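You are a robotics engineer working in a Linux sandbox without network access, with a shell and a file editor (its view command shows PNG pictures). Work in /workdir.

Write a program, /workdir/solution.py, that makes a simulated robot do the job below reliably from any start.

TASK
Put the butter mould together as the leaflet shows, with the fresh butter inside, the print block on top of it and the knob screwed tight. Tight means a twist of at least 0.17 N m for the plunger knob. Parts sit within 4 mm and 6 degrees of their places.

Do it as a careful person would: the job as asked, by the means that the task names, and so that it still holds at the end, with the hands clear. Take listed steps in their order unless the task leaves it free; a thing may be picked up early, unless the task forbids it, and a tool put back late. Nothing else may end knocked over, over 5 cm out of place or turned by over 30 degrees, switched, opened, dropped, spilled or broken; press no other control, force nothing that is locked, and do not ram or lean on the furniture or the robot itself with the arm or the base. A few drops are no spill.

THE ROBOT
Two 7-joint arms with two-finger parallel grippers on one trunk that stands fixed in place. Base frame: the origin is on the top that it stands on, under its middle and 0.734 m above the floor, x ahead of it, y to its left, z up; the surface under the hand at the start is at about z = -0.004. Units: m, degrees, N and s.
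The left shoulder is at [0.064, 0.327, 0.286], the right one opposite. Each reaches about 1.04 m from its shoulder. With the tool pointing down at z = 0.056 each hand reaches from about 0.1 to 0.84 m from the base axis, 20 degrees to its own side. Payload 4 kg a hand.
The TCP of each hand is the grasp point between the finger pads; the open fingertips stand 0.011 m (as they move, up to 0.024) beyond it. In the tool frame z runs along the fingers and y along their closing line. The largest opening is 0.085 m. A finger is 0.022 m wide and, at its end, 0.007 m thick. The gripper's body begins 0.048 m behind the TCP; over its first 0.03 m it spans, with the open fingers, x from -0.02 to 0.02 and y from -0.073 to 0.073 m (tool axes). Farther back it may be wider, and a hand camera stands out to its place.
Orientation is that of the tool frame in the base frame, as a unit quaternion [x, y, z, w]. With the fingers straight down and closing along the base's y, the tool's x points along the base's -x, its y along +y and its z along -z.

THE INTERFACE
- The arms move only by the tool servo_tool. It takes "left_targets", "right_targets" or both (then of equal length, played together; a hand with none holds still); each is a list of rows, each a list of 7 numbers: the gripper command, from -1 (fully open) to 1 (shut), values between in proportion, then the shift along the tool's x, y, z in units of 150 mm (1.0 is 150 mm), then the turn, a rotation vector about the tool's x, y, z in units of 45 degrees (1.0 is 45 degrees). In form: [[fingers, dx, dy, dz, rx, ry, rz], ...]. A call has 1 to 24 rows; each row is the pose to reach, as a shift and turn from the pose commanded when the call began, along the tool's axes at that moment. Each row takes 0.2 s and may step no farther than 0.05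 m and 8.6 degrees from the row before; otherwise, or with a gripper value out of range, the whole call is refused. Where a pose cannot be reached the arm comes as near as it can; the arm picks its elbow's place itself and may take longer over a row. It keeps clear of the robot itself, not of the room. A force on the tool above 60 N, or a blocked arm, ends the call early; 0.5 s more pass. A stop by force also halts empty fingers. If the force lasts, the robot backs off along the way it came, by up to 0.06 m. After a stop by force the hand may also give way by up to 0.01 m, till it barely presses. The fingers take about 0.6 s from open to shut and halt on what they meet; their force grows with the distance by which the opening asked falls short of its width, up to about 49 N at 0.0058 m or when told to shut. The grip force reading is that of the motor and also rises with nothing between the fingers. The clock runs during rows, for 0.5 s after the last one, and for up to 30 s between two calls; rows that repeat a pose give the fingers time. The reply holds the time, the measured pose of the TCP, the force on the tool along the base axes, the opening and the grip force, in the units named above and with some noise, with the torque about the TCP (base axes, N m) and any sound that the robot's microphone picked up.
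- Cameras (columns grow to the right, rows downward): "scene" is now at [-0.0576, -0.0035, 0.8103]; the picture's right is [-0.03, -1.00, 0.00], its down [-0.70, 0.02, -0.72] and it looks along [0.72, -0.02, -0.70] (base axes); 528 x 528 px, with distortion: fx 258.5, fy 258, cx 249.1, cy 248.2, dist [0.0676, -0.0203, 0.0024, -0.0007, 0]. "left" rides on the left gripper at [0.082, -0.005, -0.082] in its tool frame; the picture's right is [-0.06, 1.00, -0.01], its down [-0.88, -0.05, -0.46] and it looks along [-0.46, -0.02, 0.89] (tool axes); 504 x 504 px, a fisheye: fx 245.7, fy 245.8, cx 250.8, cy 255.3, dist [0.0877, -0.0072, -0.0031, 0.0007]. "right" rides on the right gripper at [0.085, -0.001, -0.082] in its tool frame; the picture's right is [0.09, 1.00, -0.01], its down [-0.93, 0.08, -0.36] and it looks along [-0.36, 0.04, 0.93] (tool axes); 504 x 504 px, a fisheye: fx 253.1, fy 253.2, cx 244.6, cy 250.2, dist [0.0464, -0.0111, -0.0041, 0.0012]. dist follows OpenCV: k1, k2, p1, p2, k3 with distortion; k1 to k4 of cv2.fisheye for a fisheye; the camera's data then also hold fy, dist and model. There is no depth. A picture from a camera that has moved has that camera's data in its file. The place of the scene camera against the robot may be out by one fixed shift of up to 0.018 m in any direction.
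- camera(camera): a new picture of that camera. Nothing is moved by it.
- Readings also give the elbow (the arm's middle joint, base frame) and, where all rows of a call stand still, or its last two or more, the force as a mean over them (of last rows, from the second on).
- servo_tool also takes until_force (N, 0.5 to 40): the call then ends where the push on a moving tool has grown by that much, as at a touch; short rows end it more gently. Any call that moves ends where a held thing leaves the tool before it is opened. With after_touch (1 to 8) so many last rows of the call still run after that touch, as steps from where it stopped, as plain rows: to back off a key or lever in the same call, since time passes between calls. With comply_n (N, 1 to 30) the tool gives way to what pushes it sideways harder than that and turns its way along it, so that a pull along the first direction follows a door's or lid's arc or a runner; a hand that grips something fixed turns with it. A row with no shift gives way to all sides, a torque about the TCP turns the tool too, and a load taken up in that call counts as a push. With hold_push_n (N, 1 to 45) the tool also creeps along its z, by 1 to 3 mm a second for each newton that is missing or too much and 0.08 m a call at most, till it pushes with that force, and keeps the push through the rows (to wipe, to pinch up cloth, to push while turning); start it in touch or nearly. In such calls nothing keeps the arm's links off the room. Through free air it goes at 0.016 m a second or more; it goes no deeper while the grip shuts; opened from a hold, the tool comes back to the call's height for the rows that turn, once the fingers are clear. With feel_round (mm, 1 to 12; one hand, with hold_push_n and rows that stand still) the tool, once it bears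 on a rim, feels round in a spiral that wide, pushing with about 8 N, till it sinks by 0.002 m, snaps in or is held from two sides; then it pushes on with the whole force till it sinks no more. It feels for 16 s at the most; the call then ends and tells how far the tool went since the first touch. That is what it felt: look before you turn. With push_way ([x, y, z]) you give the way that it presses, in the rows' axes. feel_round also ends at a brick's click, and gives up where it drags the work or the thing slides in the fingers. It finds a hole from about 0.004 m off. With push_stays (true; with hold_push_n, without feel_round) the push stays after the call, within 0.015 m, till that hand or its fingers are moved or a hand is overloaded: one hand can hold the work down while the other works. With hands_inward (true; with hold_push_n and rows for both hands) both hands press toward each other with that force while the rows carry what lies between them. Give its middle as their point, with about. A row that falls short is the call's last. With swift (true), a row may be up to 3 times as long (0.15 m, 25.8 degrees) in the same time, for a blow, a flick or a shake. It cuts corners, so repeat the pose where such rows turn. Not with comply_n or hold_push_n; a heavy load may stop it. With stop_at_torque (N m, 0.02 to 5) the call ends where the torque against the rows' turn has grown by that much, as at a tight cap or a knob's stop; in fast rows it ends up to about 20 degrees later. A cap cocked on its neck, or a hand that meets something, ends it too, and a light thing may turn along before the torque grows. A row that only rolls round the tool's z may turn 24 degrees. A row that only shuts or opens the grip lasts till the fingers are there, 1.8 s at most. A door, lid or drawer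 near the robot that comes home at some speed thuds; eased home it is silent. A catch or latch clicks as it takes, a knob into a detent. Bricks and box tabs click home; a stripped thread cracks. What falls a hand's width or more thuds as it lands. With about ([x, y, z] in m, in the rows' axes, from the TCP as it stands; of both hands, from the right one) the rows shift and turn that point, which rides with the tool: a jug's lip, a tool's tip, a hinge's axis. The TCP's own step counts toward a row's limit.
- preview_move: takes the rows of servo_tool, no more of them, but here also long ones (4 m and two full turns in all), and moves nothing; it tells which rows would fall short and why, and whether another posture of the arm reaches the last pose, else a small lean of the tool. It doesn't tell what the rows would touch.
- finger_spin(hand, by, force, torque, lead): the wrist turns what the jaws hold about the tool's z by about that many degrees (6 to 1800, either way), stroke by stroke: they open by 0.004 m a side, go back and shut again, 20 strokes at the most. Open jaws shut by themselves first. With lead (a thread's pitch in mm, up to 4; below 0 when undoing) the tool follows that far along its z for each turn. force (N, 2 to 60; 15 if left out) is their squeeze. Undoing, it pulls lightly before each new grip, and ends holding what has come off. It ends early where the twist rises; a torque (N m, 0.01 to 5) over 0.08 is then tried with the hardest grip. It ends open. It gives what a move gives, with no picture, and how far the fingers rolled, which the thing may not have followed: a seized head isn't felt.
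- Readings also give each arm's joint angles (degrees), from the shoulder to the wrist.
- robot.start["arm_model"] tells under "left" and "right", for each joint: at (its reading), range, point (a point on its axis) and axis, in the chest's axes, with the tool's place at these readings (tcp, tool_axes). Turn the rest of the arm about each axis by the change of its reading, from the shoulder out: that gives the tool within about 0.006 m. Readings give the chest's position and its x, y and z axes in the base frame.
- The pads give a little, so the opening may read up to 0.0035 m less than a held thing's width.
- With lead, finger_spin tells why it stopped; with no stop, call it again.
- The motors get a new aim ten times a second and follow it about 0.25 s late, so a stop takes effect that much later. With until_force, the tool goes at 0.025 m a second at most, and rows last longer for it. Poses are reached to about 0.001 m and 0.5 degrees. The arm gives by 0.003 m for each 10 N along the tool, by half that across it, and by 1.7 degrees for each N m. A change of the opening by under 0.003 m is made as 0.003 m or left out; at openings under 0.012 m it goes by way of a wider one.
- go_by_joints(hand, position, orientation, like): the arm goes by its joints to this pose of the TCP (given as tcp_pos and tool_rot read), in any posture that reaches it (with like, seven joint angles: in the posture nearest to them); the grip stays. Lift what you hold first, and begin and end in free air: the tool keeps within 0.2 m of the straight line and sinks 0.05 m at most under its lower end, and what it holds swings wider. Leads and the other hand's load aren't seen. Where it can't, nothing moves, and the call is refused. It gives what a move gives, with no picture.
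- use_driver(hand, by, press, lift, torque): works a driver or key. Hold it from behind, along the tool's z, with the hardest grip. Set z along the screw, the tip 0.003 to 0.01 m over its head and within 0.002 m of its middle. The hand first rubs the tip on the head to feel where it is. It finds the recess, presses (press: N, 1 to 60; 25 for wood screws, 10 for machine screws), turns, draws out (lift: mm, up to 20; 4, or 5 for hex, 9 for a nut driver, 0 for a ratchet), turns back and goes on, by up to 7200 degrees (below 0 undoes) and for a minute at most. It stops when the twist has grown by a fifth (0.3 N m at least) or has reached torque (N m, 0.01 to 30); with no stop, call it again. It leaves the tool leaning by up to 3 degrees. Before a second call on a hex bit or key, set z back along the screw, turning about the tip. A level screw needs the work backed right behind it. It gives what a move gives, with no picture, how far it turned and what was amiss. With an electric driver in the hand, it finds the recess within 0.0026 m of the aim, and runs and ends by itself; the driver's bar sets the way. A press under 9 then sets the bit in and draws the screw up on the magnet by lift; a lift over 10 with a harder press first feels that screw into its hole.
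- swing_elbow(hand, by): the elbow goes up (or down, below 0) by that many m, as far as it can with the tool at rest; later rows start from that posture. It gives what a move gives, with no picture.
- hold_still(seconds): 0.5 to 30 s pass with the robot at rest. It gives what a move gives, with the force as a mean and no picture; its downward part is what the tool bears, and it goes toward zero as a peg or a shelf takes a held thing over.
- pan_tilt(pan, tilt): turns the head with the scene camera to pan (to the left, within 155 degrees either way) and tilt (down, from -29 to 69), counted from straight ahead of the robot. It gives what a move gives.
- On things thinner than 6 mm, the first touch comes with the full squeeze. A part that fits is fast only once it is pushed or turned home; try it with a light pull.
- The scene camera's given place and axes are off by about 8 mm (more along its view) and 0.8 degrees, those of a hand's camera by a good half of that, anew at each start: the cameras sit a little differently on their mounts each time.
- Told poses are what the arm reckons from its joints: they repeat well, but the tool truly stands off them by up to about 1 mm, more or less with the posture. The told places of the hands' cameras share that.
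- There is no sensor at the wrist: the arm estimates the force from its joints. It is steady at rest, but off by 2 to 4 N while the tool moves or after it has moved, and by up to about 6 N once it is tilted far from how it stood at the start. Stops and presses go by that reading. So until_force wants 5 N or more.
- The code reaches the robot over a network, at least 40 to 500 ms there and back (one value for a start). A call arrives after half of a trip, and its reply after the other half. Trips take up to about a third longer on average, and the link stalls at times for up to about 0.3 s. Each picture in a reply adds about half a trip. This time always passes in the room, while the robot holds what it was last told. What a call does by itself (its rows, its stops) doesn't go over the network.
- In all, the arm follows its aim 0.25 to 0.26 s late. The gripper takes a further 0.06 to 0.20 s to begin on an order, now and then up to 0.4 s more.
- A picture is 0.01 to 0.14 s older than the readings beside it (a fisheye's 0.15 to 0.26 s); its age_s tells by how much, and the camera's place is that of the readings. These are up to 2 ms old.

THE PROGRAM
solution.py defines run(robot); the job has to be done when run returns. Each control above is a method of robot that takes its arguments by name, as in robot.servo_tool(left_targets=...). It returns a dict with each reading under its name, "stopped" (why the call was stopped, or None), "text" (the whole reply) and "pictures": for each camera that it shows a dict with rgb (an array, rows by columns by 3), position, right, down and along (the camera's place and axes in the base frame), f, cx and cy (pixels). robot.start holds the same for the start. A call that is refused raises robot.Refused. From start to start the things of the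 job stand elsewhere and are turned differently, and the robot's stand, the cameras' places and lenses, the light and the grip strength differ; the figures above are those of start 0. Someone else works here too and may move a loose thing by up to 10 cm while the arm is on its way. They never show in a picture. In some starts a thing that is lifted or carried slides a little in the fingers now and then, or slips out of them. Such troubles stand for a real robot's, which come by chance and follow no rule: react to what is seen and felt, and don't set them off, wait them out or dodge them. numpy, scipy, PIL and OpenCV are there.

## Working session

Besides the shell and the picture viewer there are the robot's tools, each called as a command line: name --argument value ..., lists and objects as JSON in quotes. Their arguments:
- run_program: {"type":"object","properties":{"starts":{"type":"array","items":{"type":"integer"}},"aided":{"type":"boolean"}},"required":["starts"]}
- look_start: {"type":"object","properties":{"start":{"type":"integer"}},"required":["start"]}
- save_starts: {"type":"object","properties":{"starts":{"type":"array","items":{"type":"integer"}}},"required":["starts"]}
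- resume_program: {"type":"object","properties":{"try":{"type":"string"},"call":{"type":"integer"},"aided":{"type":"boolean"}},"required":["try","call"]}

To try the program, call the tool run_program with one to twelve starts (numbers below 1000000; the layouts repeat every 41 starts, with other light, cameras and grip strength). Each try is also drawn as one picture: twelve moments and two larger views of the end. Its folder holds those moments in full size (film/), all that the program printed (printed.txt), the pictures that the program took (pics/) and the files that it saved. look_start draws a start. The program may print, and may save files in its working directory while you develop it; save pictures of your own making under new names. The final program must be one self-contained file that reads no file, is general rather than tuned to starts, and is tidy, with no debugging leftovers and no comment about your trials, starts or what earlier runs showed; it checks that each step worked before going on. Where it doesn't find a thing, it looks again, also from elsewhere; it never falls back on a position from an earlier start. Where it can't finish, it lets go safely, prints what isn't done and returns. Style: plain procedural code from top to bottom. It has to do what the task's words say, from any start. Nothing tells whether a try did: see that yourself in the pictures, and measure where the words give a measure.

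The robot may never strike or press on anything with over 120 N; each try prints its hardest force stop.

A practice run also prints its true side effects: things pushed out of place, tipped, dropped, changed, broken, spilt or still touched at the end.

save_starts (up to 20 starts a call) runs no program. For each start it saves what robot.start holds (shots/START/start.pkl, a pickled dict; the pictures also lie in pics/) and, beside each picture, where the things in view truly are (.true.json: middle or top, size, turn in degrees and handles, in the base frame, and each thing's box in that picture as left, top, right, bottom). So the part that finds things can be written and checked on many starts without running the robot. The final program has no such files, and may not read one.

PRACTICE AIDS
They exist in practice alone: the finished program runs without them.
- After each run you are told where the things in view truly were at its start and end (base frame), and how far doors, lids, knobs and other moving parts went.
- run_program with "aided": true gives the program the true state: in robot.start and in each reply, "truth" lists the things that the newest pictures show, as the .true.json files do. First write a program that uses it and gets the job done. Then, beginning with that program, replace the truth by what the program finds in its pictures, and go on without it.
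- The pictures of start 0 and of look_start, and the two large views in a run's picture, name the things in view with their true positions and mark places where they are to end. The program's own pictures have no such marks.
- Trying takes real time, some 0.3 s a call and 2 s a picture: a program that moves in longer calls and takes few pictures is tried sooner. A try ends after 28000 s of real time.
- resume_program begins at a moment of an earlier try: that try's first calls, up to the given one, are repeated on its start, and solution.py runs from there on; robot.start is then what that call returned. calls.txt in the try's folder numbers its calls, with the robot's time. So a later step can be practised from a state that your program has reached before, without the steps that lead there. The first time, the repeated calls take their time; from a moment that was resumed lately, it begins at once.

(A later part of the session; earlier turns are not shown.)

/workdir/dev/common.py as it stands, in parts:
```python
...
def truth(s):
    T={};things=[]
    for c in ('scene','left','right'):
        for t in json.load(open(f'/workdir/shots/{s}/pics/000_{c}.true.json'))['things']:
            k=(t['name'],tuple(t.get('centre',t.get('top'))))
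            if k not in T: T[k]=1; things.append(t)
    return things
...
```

```bash
cd /workdir && cat src/a_head.py src/b_vision.py
```

```text
"""Puts the butter mould together: sides, ends, yokes, butter, print block, knob.

Every part is found and measured by fitting its edges to the hand cameras' pictures.
Poses are 4 x 4 matrices in the base frame; lengths are in metres, shapes in millimetres.
"""
from functools import lru_cache
from itertools import product
from types import SimpleNamespace

import cv2
import numpy as np
from numpy.linalg import inv, norm
from scipy.spatial.transform import Rotation

HANDS = ("right", "left")
OTHER = {"right": "left", "left": "right"}
X, Y, Z = np.eye(3)

job = SimpleNamespace()


# ---------------------------------------------------------------- poses

def shift(x=0.0, y=0.0, z=0.0):
    pose = np.eye(4)
    pose[:3, 3] = x, y, z
    return pose


def twist(step):
    """The pose for a shift and a rotation vector."""
    pose = shift(*step[:3])
    pose[:3, :3] = cv2.Rodrigues(np.array(step[3:6], float))[0]
    return pose


def turn(axis, degrees):
    return twist([0, 0, 0, *(np.radians(degrees) * axis)])


def about(point, motion):
    """The same motion, made about a point instead of the origin."""
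    return shift(*point) @ motion @ shift(*-point)


def moved(pose, points):
    return np.asarray(points) @ pose[:3, :3].T + pose[:3, 3]


def rotation_vector(pose):
    return Rotation.from_matrix(pose[:3, :3]).as_rotvec()


def angle_between(a, b):
    return np.degrees(norm(rotation_vector(inv(a) @ b)))


def heading(vector):
    return np.degrees(np.arctan2(vector[1], vector[0]))


def lean(vector):
    """Degrees between a unit vector and straight up."""
    return np.degrees(np.arccos(np.clip(vector[2], -1, 1)))


# ---------------------------------------------------------------- shapes
# A part's origin is under its middle as it stands; x is its length and y its thickness.

def mirrored(axis, *boxes):
    twins = [list(box) for box in boxes]
    for twin in twins:
        twin[2 * axis:2 * axis + 2] = -twin[2 * axis + 1], -twin[2 * axis]
    return [*boxes, *twins]


def lathed(*rings):
    angles = np.linspace(0, 2 * np.pi, 32, endpoint=False)
    return np.array([(r * np.cos(a), r * np.sin(a), z) for r, z in rings for a in angles])


def rounded_block(half, radius):
    ways = np.array([way for way in product((0, 0.5, 1), repeat=3) if max(way) == 1])
    corner = np.subtract(half, radius) + radius * ways / norm(ways, axis=1)[:, None]
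    return np.vstack([corner * signs for signs in product((-1, 1), repeat=3)]) + half[2] * Z


SHARP = {
    "board": [[-435, 435, -170, 170, -12, 0]],
    "leaflet": [[-210, 210, 0, 3, 0, 297]],
    "base": [[-110, 110, -65, 65, 0, 18], [-90.8, 90.8, -27, 27, 18, 30],
             *mirrored(1, [-90.8, 90.8, 39, 65, 18, 30]), *mirrored(0, [90.8, 110, -65, 65, 18, 30])],
    "side": [[-50, 50, -5.5, 5.5, 2, 66],
             *mirrored(0, [50, 60, -5.5, 5.5, 2, 12], [50, 60, -5.5, 1.5, 12, 66], [60, 67.3, -5.5, 5.5, 2, 66],
                       [67.3, 82.7, -5.5, 5.5, 2, 58], [82.7, 90, -5.5, 5.5, 2, 66])],
    "end": [[-31, 31, -4.5, 4.5, 2.4, 54]],
    "yoke": [[-39.4, 39.4, -7, 7, 15, 30], *mirrored(0, [39.4, 52.8, -7, 7, 2, 30])],
    "print block": [[-49.4, 49.4, -26.5, 26.5, 2.5, 28]],
}
ROUND = {
    "butter": [rounded_block((48, 25.5, 20), 3.5)],
    "knob": [lathed((17, 20.3), (17, 31.8), (14, 34.7), (6, 36.8)), lathed((11, 0), (11, 24))],
}
UNSEEN = {
    "board": mirrored(0, [218, 318, 87, 113, 0, 12], [186, 211, -23, 13, 0, 12]),
    "leaflet": [[-210, 210, 3, 60, 0, 290]],
    "print block": [[-3.5, 3.5, -3.5, 3.5, 28, 40]],
    "butter": [[-46.3, 46.3, -23.8, 23.8, 1.7, 38.3]],
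    "knob": [[-11.8, 11.8, -11.8, 11.8, 20.5, 32], [-15.5, 15.5, -6, 6, 20.5, 32],
             [-6, 6, -15.5, 15.5, 20.5, 32], [-7.5, 7.5, -7.5, 7.5, 0.2, 35]],
}


def scaled(kind, millimetres):
    return np.array(millimetres, float) * (0.001 if kind == "leaflet" else 0.001 * job.scale)


def solid(kind):
    """Boxes (box, axis, low or high) that fill a part."""
    return scaled(kind, SHARP.get(kind, []) + UNSEEN.get(kind, [])).reshape(-1, 3, 2)


@lru_cache(None)
def nominal_corners(kind):
    if kind in ROUND:
        return np.vstack(ROUND[kind])
    return np.array([corner for box in SHARP[kind] for corner in product(*np.reshape(box, (3, 2)))])


def size(kind):
    return scaled(kind, nominal_corners(kind).max(0) * (2, 2, 1))


def middle(part):
    return moved(part.pose, size(part.kind)[2] / 2 * Z)


def new_part(kind, pose=None):
    return SimpleNamespace(kind=kind, pose=pose, seat=None)


def gap_to_boxes(points, boxes):
    """Each point's distance from the nearest box; below 0 inside one."""
    beyond = np.maximum(boxes[:, :, 0] - points[:, None], points[:, None] - boxes[:, :, 1])
    return (norm(np.maximum(beyond, 0), axis=2) + np.minimum(beyond.max(2), 0)).min(1)


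@lru_cache(None)
def sharp_edges(kind):
    """Short strokes along a part's outer edges, in millimetres.

    A stroke is four points: its two ends, and a point just beside it on each face that meets there.
    """
    boxes = np.reshape(SHARP[kind], (-1, 3, 2)).astype(float)
    spacing = 24 if kind in ("board", "leaflet") else 6
    strokes = []
    for box, axis in product(boxes, range(3)):
        across = [a for a in range(3) if a != axis]
        count = max(1, round(np.ptp(box[axis]) / spacing))
        marks = np.linspace(*box[axis], 4 * count + 1)[1::2].reshape(-1, 2)
        for place, ends in product(product(*box[across]), marks):
            stroke = np.zeros((4, 3))
            stroke[:, across], stroke[:, axis] = place, (*ends, ends.mean(), ends.mean())
            stroke[[2, 3], across] += 0.02 * np.sign(box[across].mean(1) - place)
            around = np.repeat(stroke[:2], 4, axis=0)
            around[:, across] += list(product((-0.1, 0.1), repeat=2)) * 2
            if (gap_to_boxes(around, boxes) < 0).sum() == 2:
                strokes.append(stroke)
    return np.array(strokes)


def outline(cloud, eye):
    """Strokes along the outline of a convex cloud of points, as seen from eye."""
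    rays = cloud - eye
    ahead = rays.mean(0) / norm(rays.mean(0))
    flat = rays @ np.linalg.svd(ahead[None])[2][1:].T / (rays @ ahead)[:, None]
    rim = cloud[cv2.convexHull((1000 * flat).astype(np.float32), returnPoints=False)[:, 0]]
    rim = np.vstack([rim, rim[:1]])
    way = np.r_[0, np.cumsum(norm(np.diff(rim, axis=0), axis=1))]
    marks = np.arange(0.001, way[-1] - 0.001, 0.004)[:, None] + (-0.001, 0.001)
    ends = np.stack([np.interp(marks, way, rim[:, axis]) for axis in range(3)], -1)
    beside = 0.999 * ends.mean(1, keepdims=True) + 0.001 * cloud.mean(0)
    return np.hstack([ends, beside, beside])


def finger_reach(opening):
    """How far the fingertips stand beyond the TCP; they swing forward as they close."""
    return np.sqrt(0.05715 ** 2 - (opening / 2 - 0.0049) ** 2) - 0.0325


def hand_boxes(opening):
    """The fingers, the gripper, the wrist and the camera in the tool frame."""
    tip, half = finger_reach(opening), opening / 2
    fingers = mirrored(1, [-0.011, 0.011, half, half + 0.0075, tip - 0.02, tip],
                       [-0.011, 0.011, half, half + 0.014, tip - 0.038, tip - 0.02],
                       [-0.019, 0.019, half, half + 0.032, tip - 0.062, tip - 0.038])
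    wide = 0.06 + 0.3 * half
    return np.reshape(fingers + [[-0.02, 0.02, -wide, wide, -0.1, tip - 0.06],
                                 [-0.045, 0.045, -0.045, 0.045, -0.33, -0.075],
                                 [0.04, 0.11, -0.025, 0.025, -0.14, -0.092]], (-1, 3, 2))


def hidden(points, eye, pose, boxes):
    """Which points the boxes, placed at pose, hide from eye."""
    back = inv(pose)
    starts = moved(back, points)
    rays = moved(back, eye) - starts + 1e-12
    enter, leave = np.zeros((len(boxes), len(points))), np.ones((len(boxes), len(points)))
    for axis in range(3):
        low = (boxes[:, axis, :1] + 5e-5 - starts[:, axis]) / rays[:, axis]
        high = (boxes[:, axis, 1:] - 5e-5 - starts[:, axis]) / rays[:, axis]
        enter, leave = np.maximum(enter, np.minimum(low, high)), np.minimum(leave, np.maximum(low, high))
    return ((enter < leave) & (leave < 1)).any(0)


# ---------------------------------------------------------------- pictures

# Ranges of brightness, redness and yellowness against the black board, as logarithms.
PALE_WOOD = (0.1, 1.5), (0.0, 0.32), (0.16, 0.6)
TINTS = {
    "board": ((-0.6, 0.2), (-0.25, 0.12), (-0.3, 0.12)),
    "leaflet": ((0.3, 2.0), (-0.2, 0.2), (-0.2, 0.2)),
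    "base": ((-1.0, 1.0), (0.15, 0.55), (0.2, 0.9)),
    "side": PALE_WOOD, "end": PALE_WOOD, "print block": PALE_WOOD,
    "yoke": ((-0.9, 0.5), (0.3, 0.9), (0.1, 0.75)),
    "butter": ((0.5, 1.5), (-0.05, 0.16), (0.26, 0.9)),
    "knob": ((-0.4, 1.3), (-1.3, -0.22), (0.05, 0.6)),
}


def make_view(name, picture, hands):
    """A picture with its lens, its told pose and the hands (pose, opening) that may be in the way."""
    told = shift(*picture["position"])
    axes = np.column_stack([picture["right"], picture["down"], picture["along"]])
    told[:3, :3] = Rotation.from_matrix(axes).as_matrix()
    return SimpleNamespace(name=name, lens=picture, told=told, slip=np.eye(4), hands=hands, black=None,
                           image=np.asarray(picture["rgb"], np.float32))


def camera_pose(view):
    return view.told @ job.mount[view.name] @ view.slip


def project(view, points):
    x, y, z = np.moveaxis(moved(inv(camera_pose(view)), points), -1, 0)
    lens, k = view.lens, view.lens["dist"]
    if lens["model"] == "fisheye":
        radius = np.hypot(x, y) + 1e-12
        angle = np.minimum(np.arctan2(radius, z), 1.6)
        a2 = angle * angle
        stretch = angle * (1 + a2 * (k[0] + a2 * (k[1] + a2 * (k[2] + a2 * k[3])))) / radius
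        u, v = x * stretch, y * stretch
    else:
        z = np.maximum(z, np.hypot(x, y) / 1.7 + 1e-9)
        x, y = x / z, y / z
        r2 = x * x + y * y
        stretch = 1 + r2 * (k[0] + r2 * (k[1] + r2 * k[4]))
        u = x * stretch + 2 * k[2] * x * y + k[3] * (r2 + 2 * x * x)
        v = y * stretch + 2 * k[3] * x * y + k[2] * (r2 + 2 * y * y)
    return np.stack([lens["f"] * u + lens["cx"], lens["fy"] * v + lens["cy"]], -1)


def in_picture(view, pixels):
    half = np.array(view.image.shape[1::-1]) / 2
    x, y = np.abs(pixels[..., 0] - half[0]), np.abs(pixels[..., 1] - half[1])
    rim = 1.1 * half[0] if view.lens["model"] == "fisheye" else np.inf
    return (x < half[0] - 6) & (y < half[1] - 6) & (np.hypot(x, y) < rim)


def sample(image, pixels, method=cv2.INTER_LINEAR):
    if not len(pixels):
        return np.zeros(pixels.shape[:-1] + image.shape[2:])
    grid = pixels.reshape(len(pixels), -1, 2).astype(np.float32)
    values = cv2.remap(image, grid, None, method, borderMode=cv2.BORDER_REPLICATE)
    return values.reshape(pixels.shape[:-1] + image.shape[2:])


def in_sight(view, points, parts=()):
    """Which points are in the picture and hidden neither by a hand nor by one of the parts."""
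    eye = camera_pose(view)[:3, 3]
    seen = in_picture(view, project(view, points))
    screens = [(pose, hand_boxes(opening) + (-0.002, 0.002)) for pose, opening in view.hands]
    for pose, boxes in screens + [(part.pose, solid(part.kind)) for part in parts]:
        seen[seen] = ~hidden(points[seen], eye, pose, boxes)
    return seen


def others(part):
    """All parts whose place is known, but for this one."""
    return [other for other in job.parts if other is not part and other.pose is not None]


def level_grid(centre, half, cell):
    """Points (row, column, xyz) on the x-y plane of the pose centre."""
    x, y = np.meshgrid(*(np.arange(-round(h / cell), round(h / cell) + 1) * cell for h in half))
    return moved(centre, np.dstack([x, y, 0 * x]))


def black_level(view):
    """The board's colour in this view; before the board is found, that of the dark grey pixels."""
    if view.black is not None:
        return view.black
    if job.board.pose is not None:
        points = level_grid(job.board.pose, (0.38, 0.14), 0.02).reshape(-1, 3)
        points = points[in_sight(view, points, others(None))]
        if len(points) > 20:
            view.black = np.median(sample(view.image, project(view, points)), axis=0)
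            return view.black
    pixels = view.image[::4, ::4].reshape(-1, 3)
    dark = (pixels.max(1) < 120) & (pixels.min(1) > 35) & (np.ptp(pixels, axis=1) < 22)
    return np.percentile(np.vstack([pixels[dark], (70, 70, 70)]), 60, axis=0)


def likeness(view, kind, colours):
    """From 0 to 1: how well these colours suit that kind of part."""
    red, green, blue = np.moveaxis(np.log((colours + 10) / (black_level(view) + 10)), -1, 0)
    result = 1.0
    for value, (low, high), slack in zip((green, red - green, green - blue), TINTS[kind], (0.2, 0.08, 0.08)):
        result = result * np.clip(1 + np.minimum(value - low, high - value) / slack, 0, 1)
    return result


def visible_edges(view, part):
    if part.kind in SHARP:
        strokes = moved(part.pose, scaled(part.kind, sharp_edges(part.kind)))
    else:
        eye = camera_pose(view)[:3, 3]
        strokes = np.vstack([outline(moved(part.pose, scaled(part.kind, cloud)), eye) for cloud in ROUND[part.kind]])
    ends = project(view, strokes)
    strokes = strokes[norm(ends[:, 1] - ends[:, 0], axis=1) > 0.7]
    return strokes[in_sight(view, strokes.mean(1), [part] + others(part))]


def find_edges(view, kind, strokes, reach):
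    """Searches across each stroke for an edge that has the part's colour where its faces are.

    Gives the strokes' normals in the picture, the pixels to the edges, their contrast and their colour's likeness.
    """
    pixels = project(view, strokes)
    along = pixels[:, 1] - pixels[:, 0]
    normal = along[:, ::-1] * (-1, 1) / norm(along, axis=1)[:, None]
    steps = np.arange(-reach - 1.5, reach + 1.51, 0.5)
    line = pixels[:, :1] + along[:, None] * np.linspace(-0.2, 1.2, 5)[:, None]
    profile = sample(view.image, line[:, :, None] + normal[:, None, None] * steps[:, None], cv2.INTER_CUBIC).mean(1)
    slope = norm(profile[:, 3:-1] - profile[:, 1:-3], axis=2) / (profile.mean((1, 2))[:, None] + 40)
    before, here, after = slope[:, :-2], slope[:, 1:-1], slope[:, 2:]
    peaks = here * (here >= before) * (here >= after)
    colour = likeness(view, kind, np.maximum(profile, 0))
    ahead = ((pixels[:, 2:] - project(view, strokes[:, :2].mean(1))[:, None]) * normal[:, None]).sum(2) > 0
    faces = np.where(ahead[..., None], colour[:, None, 6:], colour[:, None, :-6])
    merit = peaks * (faces.min(1) + 0.1) * np.exp(-(steps[3:-3] / reach) ** 2)
    best = np.arange(len(strokes)), merit.argmax(1)
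    between = 0.25 * (before - after)[best] / np.minimum((before - 2 * here + after)[best], -1e-9)
    return normal, steps[3:-3][best[1]] + np.clip(between, -0.25, 0.25), peaks[best], faces.mean(1)[best]


# ---------------------------------------------------------------- fitting shapes to pictures

def spread(millimetres, degrees, axes=np.eye(4)):
    """The weight of a belief that a pose is right to within so much along and about the given axes."""
    sigma = np.r_[np.ones(3) * millimetres / 1000, np.radians(np.ones(3) * degrees)]
    frame = np.kron(np.eye(2), axes[:3, :3])
    return frame @ np.diag(sigma ** -2) @ frame.T


def edge_equations(view, part, reach):
    """How the edges' misses change with the part's pose, the camera's pose and the scale; the misses; weights."""
    strokes = visible_edges(view, part)
    if len(strokes) < 3:
        return None
    normal, miss, contrast, colour = find_edges(view, part.kind, strokes, reach)
    points, camera = strokes.mean(1), camera_pose(view)
    nudged = project(view, points[:, None] + 1e-5 * np.eye(3)) - project(view, points)[:, None]
    pull = (nudged * normal[:, None]).sum(2) / 1e-5
    by_part = np.hstack([pull, np.cross(points - middle(part), pull)])
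    by_camera = -np.hstack([pull @ camera[:3, :3], np.cross(points - camera[:3, 3], pull) @ camera[:3, :3]])
    by_scale = (pull * (points - part.pose[:3, 3])).sum(1)[:, None]
    weight = np.clip(contrast / 0.25 - 0.15, 0, 1) ** 2 * (4 * colour ** 2 + 0.2)
    return np.hstack([by_part, by_camera, by_camera, by_scale]), miss, weight


def fit(views, parts, beliefs, reaches=(5, 4, 3, 2, 2), calibrate=False):
    """Moves the parts until their edges lie on those in the views.

    Each view may slip a little against its told pose. With calibrate, the cameras' mounts
    and the common scale of the parts are fitted as well.
    """
    loose = 1 if calibrate else 1e-4
    blocks = [*beliefs, *(spread(12, 0.8) if view.name == "scene" else spread(0.6, 0.1) for view in views),
              *(spread(4 * loose, 0.5 * loose) for _ in job.mount)]
    prior = np.zeros((6 * len(blocks) + 1,) * 2)
    slots = np.arange(6 * len(blocks)).reshape(-1, 6)
    for slot, block in zip(slots, blocks):
        prior[np.ix_(slot, slot)] = block
    prior[-1, -1] = (0.04 * loose) ** -2
    view_slots = slots[len(parts):len(parts) + len(views)]
    mount_slots = dict(zip(job.mount, slots[-len(job.mount):]))
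    gone = np.zeros(len(prior))
    for view, slot in zip(views, view_slots):
        gone[slot] = *view.slip[:3, 3], *rotation_vector(view.slip)
    for reach in reaches:
        equations = []
        for (view, view_slot), (part, part_slot) in product(zip(views, view_slots), zip(parts, slots)):
            found = edge_equations(view, part, reach)
            if found:
                equations.append((np.r_[part_slot, view_slot, mount_slots[view.name], len(prior) - 1], *found))
        step = np.zeros(len(prior))
        for softness in (reach / 2, reach / 4, reach / 5):
            matrix, wanted = prior.copy(), -prior @ gone
            for slot, slopes, miss, weight in equations:
                weight = weight / (1 + ((miss - slopes @ step[slot]) / softness) ** 2)
                matrix[np.ix_(slot, slot)] += slopes.T @ (slopes * weight[:, None])
                wanted[slot] += slopes.T @ (miss * weight)
            step = np.linalg.solve(matrix, wanted)
        gone += step
        for part, slot in zip(parts, slots):
            part.pose = about(middle(part), twist(step[slot])) @ part.pose
        for view, slot in zip(views, view_slots):
            view.slip = view.slip @ twist(step[slot])
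        if calibrate:
            job.mount = {name: job.mount[name] @ twist(step[slot]) for name, slot in mount_slots.items()}
            job.scale *= 1 + step[-1]


def copies(views):
    """Views to try a guess on, so that a wrong guess leaves the originals as they are."""
    return [SimpleNamespace(**vars(view)) for view in views]


def match(views, part):
    """The share of a part's visible edges that the views bear out. None if it is out of sight."""
    hits = []
    for view in views:
        strokes = visible_edges(view, part)
        if len(strokes):
            _, miss, contrast, colour = find_edges(view, part.kind, strokes, 2)
            hits.extend(colour * np.clip(contrast / 0.06 - 0.5, 0, 1) * np.exp(-(miss / 0.9) ** 4))
    return np.mean(hits) if len(hits) >= 12 else None


def grain(image):
    """Edge strength (0 to 1) and direction (the doubled angle of the gradient) at each pixel, as two channels."""
    gx, gy = cv2.Sobel(image, -1, 1, 0) / 8, cv2.Sobel(image, -1, 0, 1) / 8
    xx, xy, yy, light = (cv2.transform(term, np.ones((1, 3))) for term in (gx * gx, gx * gy, gy * gy, image))
    level = xx + yy + (0.03 * light + 3) ** 2
    return np.dstack([(xx - yy) / level, 2 * xy / level])


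def best_pose(views, part, poses):
    """Of many poses near the part's own, the one whose edges agree best with the views."""
    motions = np.array(poses) @ inv(part.pose)
    scores = np.zeros(len(poses))
    for view in views:
        strokes = visible_edges(view, part)[:, :2]
        if len(strokes):
            points = np.einsum("pij,sej->psei", motions[:, :3, :3], strokes) + motions[:, None, None, :3, 3]
            ends = project(view, points)
            along, pixels = ends[:, :, 1] - ends[:, :, 0], ends.mean(2)
            angle = 2 * np.arctan2(along[..., 1], along[..., 0])
            edges = sample(cv2.GaussianBlur(grain(view.image), (0, 0), 1.5), pixels)
            agree = -edges[..., 0] * np.cos(angle) - edges[..., 1] * np.sin(angle)
            scores += (agree * in_picture(view, pixels)).sum(1)
    return poses[scores.argmax()]
```

```bash
cd /workdir && cat src/c_find.py dev/off.py dev/explib.py dev/e3.py dev/t4.py dev/t1.py
```

```text
# ---------------------------------------------------------------- finding things

FLIPS = [np.eye(4), turn(Z, 180), turn(X, 180), turn(Y, 180)]
RESTS = [np.eye(4), turn(X, 90), turn(Y, 90)]


def plan_view(views, kind, centre, half, cell):
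    """What the views show on a level plane, averaged: edges (two channels) and likeness to that kind."""
    points = level_grid(centre, half, cell)
    coarse = cv2.resize(points, None, fx=0.25, fy=0.25)
    total, count = 0.0, 0.2
    for view in views:
        seen = in_sight(view, coarse.reshape(-1, 3), others(None)).reshape(coarse.shape[:2]).astype(np.float32)
        seen = cv2.resize(seen, points.shape[1::-1]) > 0.99
        image = sample(view.image, project(view, points))
        total = total + np.dstack([grain(image), likeness(view, kind, image)]) * seen[..., None]
        count = count + seen[..., None]
    return (total / count).astype(np.float32)


def find_rectangles(views, kind, sides, centre, half, cell, most):
    """The likeliest poses of a rectangle of that kind's colour on the plane of centre, best first."""
    plan = plan_view(views, kind, centre, half, cell)
    length, width = np.asarray(sides) / cell
    long_run, short_run = (int(side * 0.45) * 2 + 1 for side in (length, width))
    found = []
    for yaw in np.arange(0, 180, np.clip(130 / max(length, width), 1.5, 6)):
        c, s = np.cos(np.radians(yaw)), np.sin(np.radians(yaw))
        spin, old_middle = np.array([[c, s], [-s, c]]), (np.array(plan.shape[1::-1]) - 1) / 2
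        new_middle = np.ceil(np.abs(spin) @ old_middle).astype(int) + 4
        turned = cv2.warpAffine(plan, np.c_[spin, new_middle - spin @ old_middle], tuple(2 * new_middle + 1))
        across = cv2.GaussianBlur(turned[..., 0] * float(c * c - s * s) + turned[..., 1] * float(2 * c * s), (3, 3), 0.6)
        flanks, tips = cv2.blur(-across, (long_run, 1)), cv2.blur(across, (1, short_run))
        edges = np.array([np.roll(flanks, way * round(width / 2), 0) for way in (-1, 1)]
                         + [np.roll(tips, way * round(length / 2), 1) for way in (-1, 1)])
        score = cv2.blur(turned[..., 2], (long_run, short_run)) ** 2 * (edges.mean(0) + edges.min(0) + 0.1)
        for _ in range(most):
            _, top, _, spot = cv2.minMaxLoc(score)
            found.append((top, centre @ turn(Z, yaw) @ shift(*(spot - new_middle) * cell)))
            cv2.circle(score, spot, round(0.025 / cell), -1, -1)
    poses = []
    for top, pose in sorted(found, key=lambda entry: -entry[0]):
        if top > 0.015 and all(norm(pose[:3, 3] - kept[:3, 3]) > 0.015 for kept in poses):
            poses.append(pose)
    return poses[:most]


def flipped(part, flip):
    return part.pose @ about(size(part.kind)[2] / 2 * Z, flip)


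def try_pose(views, kind, pose, belief):
    """Fits a guess; gives how well it matches then, and the fitted part."""
    views, guess = copies(views), new_part(kind, pose)
    fit(views, [guess], [belief], (6, 4, 3, 2))
    return match(views, guess) or 0.0, guess


def overlaps(guess):
    """Whether a guess stands where another part is known to be."""
    centres = moved(guess.pose, solid(guess.kind).mean(2))
    return any((gap_to_boxes(moved(inv(part.pose), centres), solid(part.kind)) < 0).mean() > 0.3
               for part in others(None))


def face_grooves(views, side):
    """Turns a side's pose end for end if the views show its grooves on the other face."""
    def evidence(pose):
        guess, total = new_part("side", pose), 0.0
        for view in views:
            strokes = visible_edges(view, guess)
            local = moved(inv(pose), strokes.mean(1)) / scaled("side", 1)
            upright = np.abs((strokes[:, 1] - strokes[:, 0]) @ pose[:3, 2]) > 1e-4
            strokes = strokes[(np.abs(np.abs(local[:, 0]) - 55) < 5.1) & (upright | (np.abs(local[:, 1]) < 5))]
            if len(strokes):
                total += np.clip(find_edges(view, "side", strokes, 1.5)[2] - 0.04, 0, 0.25).sum()
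        return total

    poses, side.pose = [side.pose, flipped(side, FLIPS[1])], None
    side.pose = max(poses, key=evidence)


def candidates(views, kind, centre, half, rest):
    """Guesses (match, part) for a part that rests that way up on the plane of centre."""
    extent = np.abs(rest[:3, :3]) @ size(kind)
    lying = rest is not RESTS[0]
    ways = FLIPS[:1]
    if lying and kind in ("side", "yoke", "print block"):
        ways = FLIPS[:2]
    elif lying and kind == "knob":
        ways = [turn(Z, yaw) for yaw in range(0, 360, 45)]
    guesses = []
    for top in find_rectangles(views, kind, extent[:2], centre @ shift(z=extent[2] - 0.001), half, 0.002, 4):
        near = sorted(views, key=lambda view: norm(view.told[:2, 3] - top[:2, 3]))[:8]
        for way in ways:
            pose = top @ shift(z=0.001 - extent[2] / 2) @ way @ rest @ shift(z=-size(kind)[2] / 2)
            guesses.append(try_pose(near, kind, pose, spread(4, 4)))
    return [(score, guess) for score, guess in guesses if not overlaps(guess)]


def find_board(views):
    """Places the board roughly, its x toward the left hand and its y toward the robot."""
    poses = find_rectangles(views, "board", size("board")[:2], shift(0.45, 0, 0.007), (0.65, 0.7), 0.008, 1)
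    job.board.pose = poses[0] if poses else None


def find_leaflet(views):
    """Places the leaflet, which leans back from the board's near edge."""
    def standing(along, away, yaw):
        return job.board.pose @ shift(along, size("board")[1] / 2 + away, -0.008) @ turn(Z, yaw) @ turn(X, -29)

    job.leaflet.pose = standing(0, 0.05, 0)
    ranges = np.arange(-0.14, 0.141, 0.007), np.arange(0.015, 0.11, 0.005), np.arange(-16, 17, 2)
    job.leaflet.pose = best_pose(views, job.leaflet, [standing(*place) for place in product(*ranges)])
    fit(copies(views), [job.leaflet], [spread((5, 5, 1), 1)])


"offline harness: exec the src files and load survey logs"
import sys,glob,time; sys.path.insert(0,'/workdir/dev')
from common import truth,start,pickle
for f in sorted(glob.glob('/workdir/src/*.py')): exec(compile(open(f).read(),f,'exec'))
np.set_printoptions(precision=2,suppress=True,linewidth=170)
KIND={'mould base':'base','long mould side':'side','short mould end':'end','yoke':'yoke','print block':'print block','block of fresh butter':'butter','plunger knob':'knob','black work board':'board'}
def tpose(r,h):
    M=shift(*r[h+'_tcp_pos']);M[:3,:3]=Rotation.from_quat(r[h+'_tool_rot']).as_matrix();return M
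def hands_of(r): return [(tpose(r,h),r[h+'_gripper_width']) for h in HANDS]
def true_parts(T):
    out=[]
    for t in T:
        if t['name'] in KIND:
            k=KIND[t['name']];z=t['centre'][2] if k=='board' else t['centre'][2]-t['size'][2]/2
            out.append(new_part(k,shift(*t['centre'][:2],z)@turn(Z,t['yaw']+(90 if k in('end','yoke') else 0))))
    return out
def reset(): job.scale=0.97;job.mount={n:np.eye(4) for n in(*HANDS,'scene')};job.parts=[]
def load(s):
    L=pickle.load(open(glob.glob(f'/workdir/runs/00[56]_start{s}/log.pkl')[0],'rb'));reset()
    return [make_view(r['cam'],r['pictures'][r['cam']],hands_of(r['read'])) for r in L[:16]]
def overlay(views,parts,z=1.6,nc=2,out='/workdir/view/m.png',crop=None):
    ims=[]
    for v in views:
        im=cv2.resize(v.image.astype(np.uint8),None,fx=z,fy=z,interpolation=cv2.INTER_CUBIC)
        for p in parts:
            for a in project(v,visible_edges(v,p)): cv2.line(im,*[tuple(np.round(((q+.5)*z-.5)*8).astype(int)) for q in a],(255,0,255),1,cv2.LINE_AA,3)
        c=crop or (0,504,0,504);ims.append(im[int(c[2]*z):int(c[3]*z),int(c[0]*z):int(c[1]*z)])
    while len(ims)%nc: ims.append(ims[0]*0)
    M=np.vstack([np.hstack(ims[i:i+nc]) for i in range(0,len(ims),nc)])[:,:,::-1]
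    if out: cv2.imwrite(out,M)
    return M
SETS=(0,2,3,4,7,9,17,27,29,34,38)
import numpy as np, cv2, pickle, time
from scipy.spatial.transform import Rotation as Rot
S={'n':0,'log':[]}
def pose(r,h): return np.array(r[h+'_tcp_pos']),Rot.from_quat(r[h+'_tool_rot']).as_matrix()
def init(robot):
    S['robot']=robot;S['r']=robot.start;S['g']={'left':-1,'right':-1}
    S['cmd']={h:pose(robot.start,h) for h in('left','right')}
def down(yaw,tilt=0):
    "yaw: direction in which the camera looks (tool -x); tilt: fingers lean that way"
    return Rot.from_euler('z',yaw,degrees=True).as_matrix()@Rot.from_euler('y',-tilt,degrees=True).as_matrix()@np.diag([-1.,1,-1])
def brief(r,h):
    return f"t={r['clock']} p={r[h+'_tcp_pos']} F={r[h+'_wrist_force']} T={r[h+'_torque']} w={r[h+'_gripper_width']} gf={r[h+'_finger_force']} stop={r['stopped']}"
def move(h,p,R=None,g=None,step=0.04,hold=0,**kw):
    p0,R0=S['cmd'][h]; p=np.array(p,float); R=R0 if R is None else R
    if g is not None:S['g'][h]=g
    rv=Rot.from_matrix(R0.T@R).as_rotvec()
    n=max(1,int(np.ceil(max(np.linalg.norm(p-p0)/step,np.degrees(np.linalg.norm(rv))/8))))
    W=[(p0+(p-p0)*i/n,R0@Rot.from_rotvec(rv*i/n).as_matrix()) for i in range(1,n+1)]
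    W+=[W[-1]]*hold
    for i in range(0,len(W),24):
        pc,Rc=S['cmd'][h]
        rows=[[float(S['g'][h])]+list(Rc.T@(q-pc)/0.15)+list(np.degrees(Rot.from_matrix(Rc.T@Q).as_rotvec())/45) for q,Q in W[i:i+24]]
        r=S['robot'].servo_tool(**{h+'_targets':[[float(x) for x in row] for row in rows]},**kw);S['r']=r
        S['cmd'][h]=W[i:i+24][-1]
        if r['stopped'] or np.linalg.norm(pose(r,h)[0]-S['cmd'][h][0])>0.004:
            print('  !!',r['stopped'],pose(r,h)[0]-S['cmd'][h][0]);S['cmd'][h]=pose(r,h);break
    return r
def joints(h,p,R,like=None):
    kw={} if like is None else {'like':like}
    r=S['robot'].go_by_joints(hand=h,position=[float(x) for x in p],orientation=[float(x) for x in Rot.from_matrix(R).as_quat()],**kw)
    S['r']=r;S['cmd'][h]=(np.array(p,float),R);return r
def snap(c,tag=''):
    r=S['robot'].camera(camera=c);S['r']=r
    d={k:v for k,v in r.items()};d['tag']=tag;d['cam']=c
    S['log'].append(d);return r
def dump(): pickle.dump(S['log'],open('log.pkl','wb'))
SH={'left':np.array([.06,.329,.2858]),'right':np.array([.06,-.329,.2858])}
SG={'left':np.array([-1,1,1,1,1,1,1]),'right':np.array([1,1,-1,1,-1,1,-1])}
L1,L2,L3=.4208,.3143,.3095
def ik(h,p,R,a3):
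    W=p-L3*R[:,2]-SH[h];c=(W@W-L1*L1-L2*L2)/(2*L1*L2)
    if abs(c)>1:return None
    a4=np.arccos(c);a3=np.radians(a3);b=[L2*np.sin(a4)*np.cos(a3),L2*np.sin(a4)*np.sin(a3),L1+L2*c];rho=np.hypot(*W[:2])
    a1=np.arctan2(W[1],W[0])-np.arcsin(b[1]/rho);a2=np.arctan2(np.sqrt(rho**2-b[1]**2),W[2])-np.arctan2(b[0],b[2])
    M=(Rot.from_euler('ZYZ',[a1,a2,a3])*Rot.from_euler('y',a4)).as_matrix().T@R@np.diag([-1,-1,1])
    q=np.degrees([a1,a2,a3,a4,np.arctan2(M[1,2],M[0,2]),np.arccos(M[2,2]),np.arctan2(M[2,1],-M[2,0])])*SG[h]
    if (np.abs(q)<[170,120,170,141,170,114,170]).all() and q[3]>28:return q
def go(h,p,R):
    p=np.array(p,float)
    for k in range(30):
        Q=[q for q in(ik(h,p,R,a) for a in(0,25,-25)) if q is not None]
        if Q:break
        d=p-L3*R[:,2]-SH[h];d[2]=0;n=np.linalg.norm(d);p-=d/n*0.01*np.sign(n-.4)
    t0=time.time();c0=S.get('clock',0)
    try: r=joints(h,p,R,[float(x) for x in Q[0]])
    except S['robot'].Refused as e: print('REFUSED',h,p,Q[0],e);return
    S['clock']=r['clock']
    if r['stopped'] or np.abs(r[h+'_joint angles']-Q[0]).max()>12: print(h,k,np.round(Q[0]),'dq',np.round(np.abs(r[h+'_joint angles']-Q[0]).max(),1),'dp',np.round((pose(r,h)[0]-p)*1000,1),'dt %.1f real %.1f'%(r['clock']-c0,time.time()-t0),r['stopped'])
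def shot(h,tag):
    r=S['robot'].hold_still(seconds=0.5);snap(h,tag);S['log'][-1]['read']={k:v for k,v in r.items() if k not in('pictures','truth')}
def run(robot):
    init(robot)
    b=[t for t in robot.start['truth'] if t['name']=='mould base'][0];ps=b['yaw'];a=np.radians(ps)
    P=lambda u,v,z:np.array(b['centre'][:2]+[z])+u*np.array([np.cos(a),np.sin(a),0])+v*np.array([-np.sin(a),np.cos(a),0])
    def eye(h,u,v,z,yaw,tilt=0,tag='survey'):
        R=down(ps+yaw,tilt);go(h,P(u,v,z)-R@[.08,0,-.08],R);shot(h,tag)
    for h in SH:
        p,R=S['cmd'][h];move(h,[p[0],p[1],0.37])
    go('right',P(-.3,-.1,.34),down(ps-90));go('left',P(.3,-.05,.34),down(ps+90))
    for h,s in(('right',-1),('left',1)):
        eye(h,s*.33,.06,.32,-90)
        eye(h,s*.10,.06,.32,-90)
        eye(h,0,.02,.23,-90,-15,'cal')
        eye(h,s*.13,0,.21,90+s*90,20,'cal')
        eye(h,0,-.13,.21,90,20,'cal')
        eye(h,-s*.06,0,.23,90-s*90,0,'cal')
        eye(h,s*.10,-.2,.32,90)
        eye(h,s*.33,-.2,.32,90)
    snap('scene')
    dump()
from off import *
cal=pickle.load(open('dev/cal.pkl','rb'))
for s in SETS:
    V=load(s);job.scale,job.mount,sl,P=cal[s]
    for v,x in zip(V,sl):v.slip=x
    job.board=[p for p in P if p.kind=='board'][0];job.board.pose[2,3]+=.0015;job.leaflet=new_part('leaflet');job.parts=[job.board,job.leaflet,P[0]]
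    S=[V[i] for i in(0,1,6,7,8,9,14,15)]
    t0=time.time();find_leaflet([V[i] for i in(0,1,6,8,9,14)]);lf=[t for t in truth(s) if 'leaflet' in t['name']][0]
    E=inv(shift(*lf['centre'][:2],lf['foot_top_z'][0])@turn(Z,lf['yaw']))@job.leaflet.pose
    print(s,'leaflet',E[:3,3]*1000,np.degrees(rotation_vector(E)),'%.2f'%match(S,job.leaflet),'t%.1f'%(time.time()-t0));t0=time.time();o='   '
    for k in('side','end','yoke','butter','print block','knob'):
        C=candidates(S,k,job.board.pose,(.5,.27),RESTS[0]);o+=k[:4]+':'
        for sc,g in C:
            d=min(norm(middle(g)-middle(p)) for p in P if p.kind==k);o+=' %.2f%s'%(sc,'*' if d<.002 else '?' if d<.02 else '')
            if k=='side' and d<.002:
                face_grooves(S,g);o+='+' if g.pose[:3,0]@job.board.pose[:3,0]>0 else '-'
        o+=' | '
    print(o,'t%.1f'%(time.time()-t0))
from off import *
cal={};COL={}
for s in SETS:
    V=load(s);t0=time.time();job.parts=true_parts(truth(s));job.board=[p for p in job.parts if p.kind=="board"][0];T=true_parts(truth(s))
    b=[p for p in job.parts if p.kind in('base',)]
    fit(V,b,[spread(10,(.3,.3,3))]*len(b),(12,12,8,6,4,3),True)
    fit(V,job.parts,[spread(3,3)]*len(job.parts),(4,3,2,2),True)
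    E=np.array([p.pose[:3,3]-q.pose[:3,3] for p,q in zip(job.parts,T)])*1000
    print(s,'scale %.4f true %.4f'%(job.scale,[t for t in truth(s) if 'board' in t['name']][0]['size'][0]/.87),'err mean',E.mean(0),'sd',E.std(0),'t %.1f'%(time.time()-t0),'match',np.array([match(V,p) for p in job.parts]))
    cal[s]=(job.scale,job.mount,[v.slip for v in V],job.parts)
    bd=[p for p in job.parts if p.kind=='board'][0]
    print('    dz',np.array([(inv(bd.pose)@p.pose)[2,3] for p in job.parts])*1000,'tilt',np.degrees(bd.pose[:2,2]),'slip',np.std([v.slip[:3,3] for v in V])*1000)
    for v in V:
        g=moved(bd.pose,[(x,y,0) for x in np.linspace(-.38,.38,20) for y in np.linspace(-.14,.14,8)]);g=g[in_sight(v,g,job.parts)]
        ref=np.median(sample(v.image,project(v,g)),0)
        COL.setdefault('boardabs',[]).append(ref)
        for p in job.parts:
            if p.kind=='board':continue
            q=moved(p.pose,[size(p.kind)*(x,0,z) for x in(-.25,-.15,.15,.25) for z in(1,.8)]);q=q[in_sight(v,q,others(p))]
            if len(q)>4: COL.setdefault(p.kind,[]).append((np.median(sample(v.image,project(v,q)),0)+10)/(ref+10))
pickle.dump(cal,open('dev/cal.pkl','wb'))
for k,c in COL.items():
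    c=np.log(c);F=np.c_[c[:,1],c[:,0]-c[:,1],c[:,1]-c[:,2]];print('%-12s'%k,*[np.percentile(F[:,i],[1,10,50,90,99]) for i in range(3)])
```

View /workdir/start0/pics/000_scene.png

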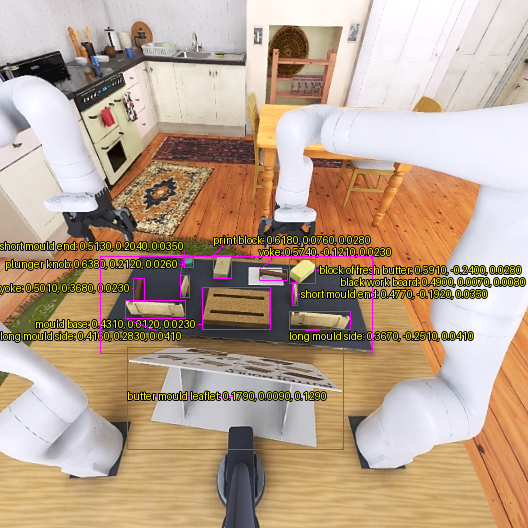

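```bash
cd /workdir && cat dev/common.py dev/t3.py dev/show.py dev/lay.py; python3 -c "
import sys; sys.path.insert(0,'dev')
from common import *
for t in truth(0): print({k:v for k,v in t.items() if k not in ('box',)})
"; ls runs/006_start2 runs/006_start2/film; head -c 1500 runs/006_start2/calls.txt
```

```text
import json,pickle,numpy as np
def truth(s):
    T={};things=[]
    for c in ('scene','left','right'):
        for t in json.load(open(f'/workdir/shots/{s}/pics/000_{c}.true.json'))['things']:
            k=(t['name'],tuple(t.get('centre',t.get('top'))))
            if k not in T: T[k]=1; things.append(t)
    return things
def start(s): return pickle.load(open(f'/workdir/shots/{s}/start.pkl','rb'))
import cv2
def project(c,P):
    P=np.asarray(P,float);d=P-c['position']
    x,y,z=d@c['right'],d@c['down'],d@c['along'];k=c['dist']
    if c['model']=='fisheye':
        r=np.hypot(x,y)+1e-12;t=np.arctan2(r,z);t2=t*t
        s=t*(1+t2*(k[0]+t2*(k[1]+t2*(k[2]+t2*k[3]))))/r
        u,v=x*s,y*s
    else:
        x,y=x/z,y/z;r2=x*x+y*y;s=1+r2*(k[0]+r2*(k[1]+r2*k[4]))
        u=x*s+2*k[2]*x*y+k[3]*(r2+2*x*x);v=y*s+k[2]*(r2+2*y*y)+2*k[3]*x*y
    return np.stack([c['f']*u+c['cx'],c['fy']*v+c['cy']],-1)
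def rectify(c,o,eu,ev,nu,nv,interp=cv2.INTER_CUBIC):
    U,V=np.meshgrid(np.arange(nu)-(nu-1)/2,np.arange(nv)-(nv-1)/2)
    px=project(c,np.array(o)+U[...,None]*np.array(eu)+V[...,None]*np.array(ev)).astype(np.float32)
    return cv2.remap(c['rgb'],px[...,0],px[...,1],interp)
from off import *
for s in range(40):
    d=start(s);reset();job.board=new_part('board');t0=time.time()
    V=[make_view(n,p,hands_of(d)) for n,p in d['pictures'].items()]
    find_board(V)
    b=[p for p in true_parts(truth(s)) if p.kind=='base'][0];E=inv(b.pose@shift(0,-.058))@job.board.pose
    print(s,E[:2,3]*1000,'%.1f'%heading(E[:,0]),'t%.1f'%(time.time()-t0),end=' | ' if s%4<3 else '\n')
import sys,pickle,cv2,numpy as np
L=pickle.load(open(sys.argv[1]+'/log.pkl','rb'))
idx=[int(x) for x in sys.argv[2].split(',')];z=float(sys.argv[3]);nc=int(sys.argv[4]) if len(sys.argv)>4 else 2
ims=[]
for i in idx:
    im=cv2.resize(L[i]['pictures'][L[i]['cam']]['rgb'],None,fx=z,fy=z,interpolation=cv2.INTER_CUBIC)[:int(504*z),:int(504*z)].copy()
    cv2.putText(im,f"{i} {L[i]['tag']}",(5,20),0,0.6,(255,0,255),2);ims.append(im)
while len(ims)%nc: ims.append(ims[0]*0)
cv2.imwrite('view/m.png',np.vstack([np.hstack(ims[i:i+nc]) for i in range(0,len(ims),nc)])[:,:,::-1])
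import sys; sys.path.insert(0,'dev')
from common import *
import cv2
col={'mould base':(40,120,200),'long mould side':(120,200,230),'short mould end':(200,230,230),'yoke':(30,30,220),'block of fresh butter':(0,255,255),'print block':(255,150,0),'plunger knob':(0,255,0),'black work board':(120,120,120),'butter mould leaflet':(255,255,255)}
ims=[]
for s in range(40):
    T=truth(s)
    im=np.zeros((260,300,3),np.uint8)
    P=lambda p:(int(150-p[1]*260),int(245-p[0]*260))
    b=[t for t in T if t['name']=='mould base'][0]

    lf=([t for t in T if t['name'].endswith('leaflet')]+[b])[0]
    a=np.radians(b['yaw']);R=np.array([[np.cos(a),np.sin(a)],[-np.sin(a),np.cos(a)]])
    sc=b['size'][0]/0.2187
    o=f"{s:2d} n={len(T)} base {b['centre']} yaw {b['yaw']} sc {sc:.3f} z {b['foot_top_z'][0]} leaf {np.round(R@(np.array(lf['centre'][:2])-b['centre'][:2]),3)} {lf['yaw']-b['yaw']}|"
    for t in T:
        a=np.radians(t['yaw']);c=np.array(t['centre'][:2]);u=np.array([np.cos(a),np.sin(a)])*t['size'][0]/2;v=np.array([-np.sin(a),np.cos(a)])*t['size'][1]/2
        cv2.polylines(im,[np.array([P(c+u+v),P(c+u-v),P(c-u-v),P(c-u+v)])],True,col[t['name']],1)
        if 'side' in t['name'] or 'end' in t['name']: o+=f" {t['name'][0]}{np.round(R@(c-b['centre'][:2])/sc*1000).astype(int)}{int((t['yaw']-b['yaw'])%360)}"
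        if t['tilt'] or (abs(t['foot_top_z'][0]-b['foot_top_z'][0])>0.002 and 'board' not in t['name'] and 'leaflet' not in t['name']): o+=f" **{t['name']} tilt {t['tilt']} z{t['foot_top_z']}"
    for y in(-.33,.33): cv2.circle(im,P((0.06,y)),16,(200,200,200),1)
    cv2.putText(im,str(s),(5,15),0,0.5,(255,255,255));cv2.rectangle(im,(0,0),(299,259),(60,60,60))
    print(o);ims.append(im)
ims+= [ims[0]*0]*2
cv2.imwrite('view/m.png',np.vstack([np.hstack(ims[i:i+6]) for i in range(0,42,6)]))
{'name': 'mould base', 'centre': [0.431, 0.012, 0.023], 'size': [0.219, 0.129, 0.03], 'yaw': 85.0, 'tilt': 0, 'foot_top_z': [0.008, 0.038]}
{'name': 'long mould side', 'centre': [0.367, -0.251, 0.041], 'size': [0.179, 0.011, 0.066], 'yaw': 85.0, 'tilt': 0, 'foot_top_z': [0.008, 0.074]}
{'name': 'short mould end', 'centre': [0.477, -0.192, 0.035], 'size': [0.009, 0.062, 0.054], 'yaw': -95.0, 'tilt': 0, 'foot_top_z': [0.008, 0.062]}
{'name': 'yoke', 'centre': [0.574, -0.121, 0.023], 'size': [0.014, 0.105, 0.03], 'yaw': 168.0, 'tilt': 0, 'foot_top_z': [0.008, 0.038]}
{'name': 'long mould side', 'centre': [0.416, 0.283, 0.041], 'size': [0.179, 0.011, 0.066], 'yaw': 85.0, 'tilt': 0, 'foot_top_z': [0.008, 0.074]}
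{'name': 'short mould end', 'centre': [0.513, 0.204, 0.035], 'size': [0.009, 0.062, 0.054], 'yaw': -95.0, 'tilt': 0, 'foot_top_z': [0.008, 0.062]}
{'name': 'yoke', 'centre': [0.501, 0.368, 0.023], 'size': [0.014, 0.105, 0.03], 'yaw': -82.0, 'tilt': 0, 'foot_top_z': [0.008, 0.038]}
{'name': 'block of fresh butter', 'centre': [0.591, -0.24, 0.028], 'size': [0.095, 0.051, 0.04], 'yaw': 132.0, 'tilt': 0, 'foot_top_z': [0.008, 0.048]}
{'name': 'print block', 'centre': [0.618, 0.076, 0.028], 'size': [0.098, 0.053, 0.04], 'yaw': 173.0, 'tilt': 0, 'foot_top_z': [0.008, 0.048]}
{'name': 'plunger knob', 'centre': [0.638, 0.212, 0.026], 'size': [0.034, 0.034, 0.037], 'yaw': -149.0, 'tilt': 0, 'foot_top_z': [0.008, 0.045]}
{'name': 'black work board', 'centre': [0.49, 0.007, 0.008], 'size': [0.865, 0.338, 0.024], 'yaw': 85.0, 'tilt': 0, 'foot_top_z': [-0.004, 0.02]}
{'name': 'butter mould leaflet', 'centre': [0.179, 0.009, 0.129], 'size': [0.42, 0.193, 0.265], 'yaw': 81.0, 'tilt': 0, 'foot_top_z': [-0.004, 0.261]}
runs/006_start2:
calls.txt
film
film.png
log.pkl
pics
printed.txt
solution.py

runs/006_start2/film:
00_0s.png
01_13s.png
02_37s.png
03_43s.png
04_49s.png
05_55s.png
06_86s.png
07_104s.png
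08_110s.png
09_116s.png
10_126s.png
11_126s.png
1 1.2 s servo_tool
2 2.2 s servo_tool
3 4.5 s go_by_joints
4 13.1 s go_by_joints
5 15.2 s go_by_joints
6 16.3 s hold_still
7 16.4 s camera
8 19.2 s go_by_joints
9 20.3 s hold_still
10 20.4 s camera
11 22.5 s go_by_joints
12 23.6 s hold_still
13 23.7 s camera
14 37.1 s go_by_joints
15 38.2 s hold_still
16 38.3 s camera
17 42.6 s go_by_joints
18 43.7 s hold_still
19 43.8 s camera
20 48.8 s go_by_joints
21 49.8 s hold_still
22 49.9 s camera
23 54.6 s go_by_joints
24 55.7 s hold_still
25 55.8 s camera
26 57.8 s go_by_joints
27 58.9 s hold_still
28 59.0 s camera
29 68.1 s go_by_joints
30 69.2 s hold_still
31 69.3 s camera
32 86.2 s go_by_joints
33 87.3 s hold_still
34 87.4 s camera
35 89.3 s go_by_joints
36 90.4 s hold_still
37 90.5 s camera
38 103.7 s go_by_joints
39 104.8 s hold_still
40 104.8 s camera
41 109.0 s go_by_joints
42 110.1 s hold_still
43 110.2 s camera
44 115.4 s go_by_joints
45 116.5 s hold_still
46 116.6 s camera
47 121.4 s go_by_joints
48 122.5 s hold_still
49 122.5 s camera
50 124.5 s go_by_joints
51 125.6 s hold_still
52 125.7 s camera
53 125.8 s camera
```

```bash
cd /workdir && python3 dev/show.py runs/005_start0 1,3,4,6 1.3 2 && echo ok
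```

```text
ok
```

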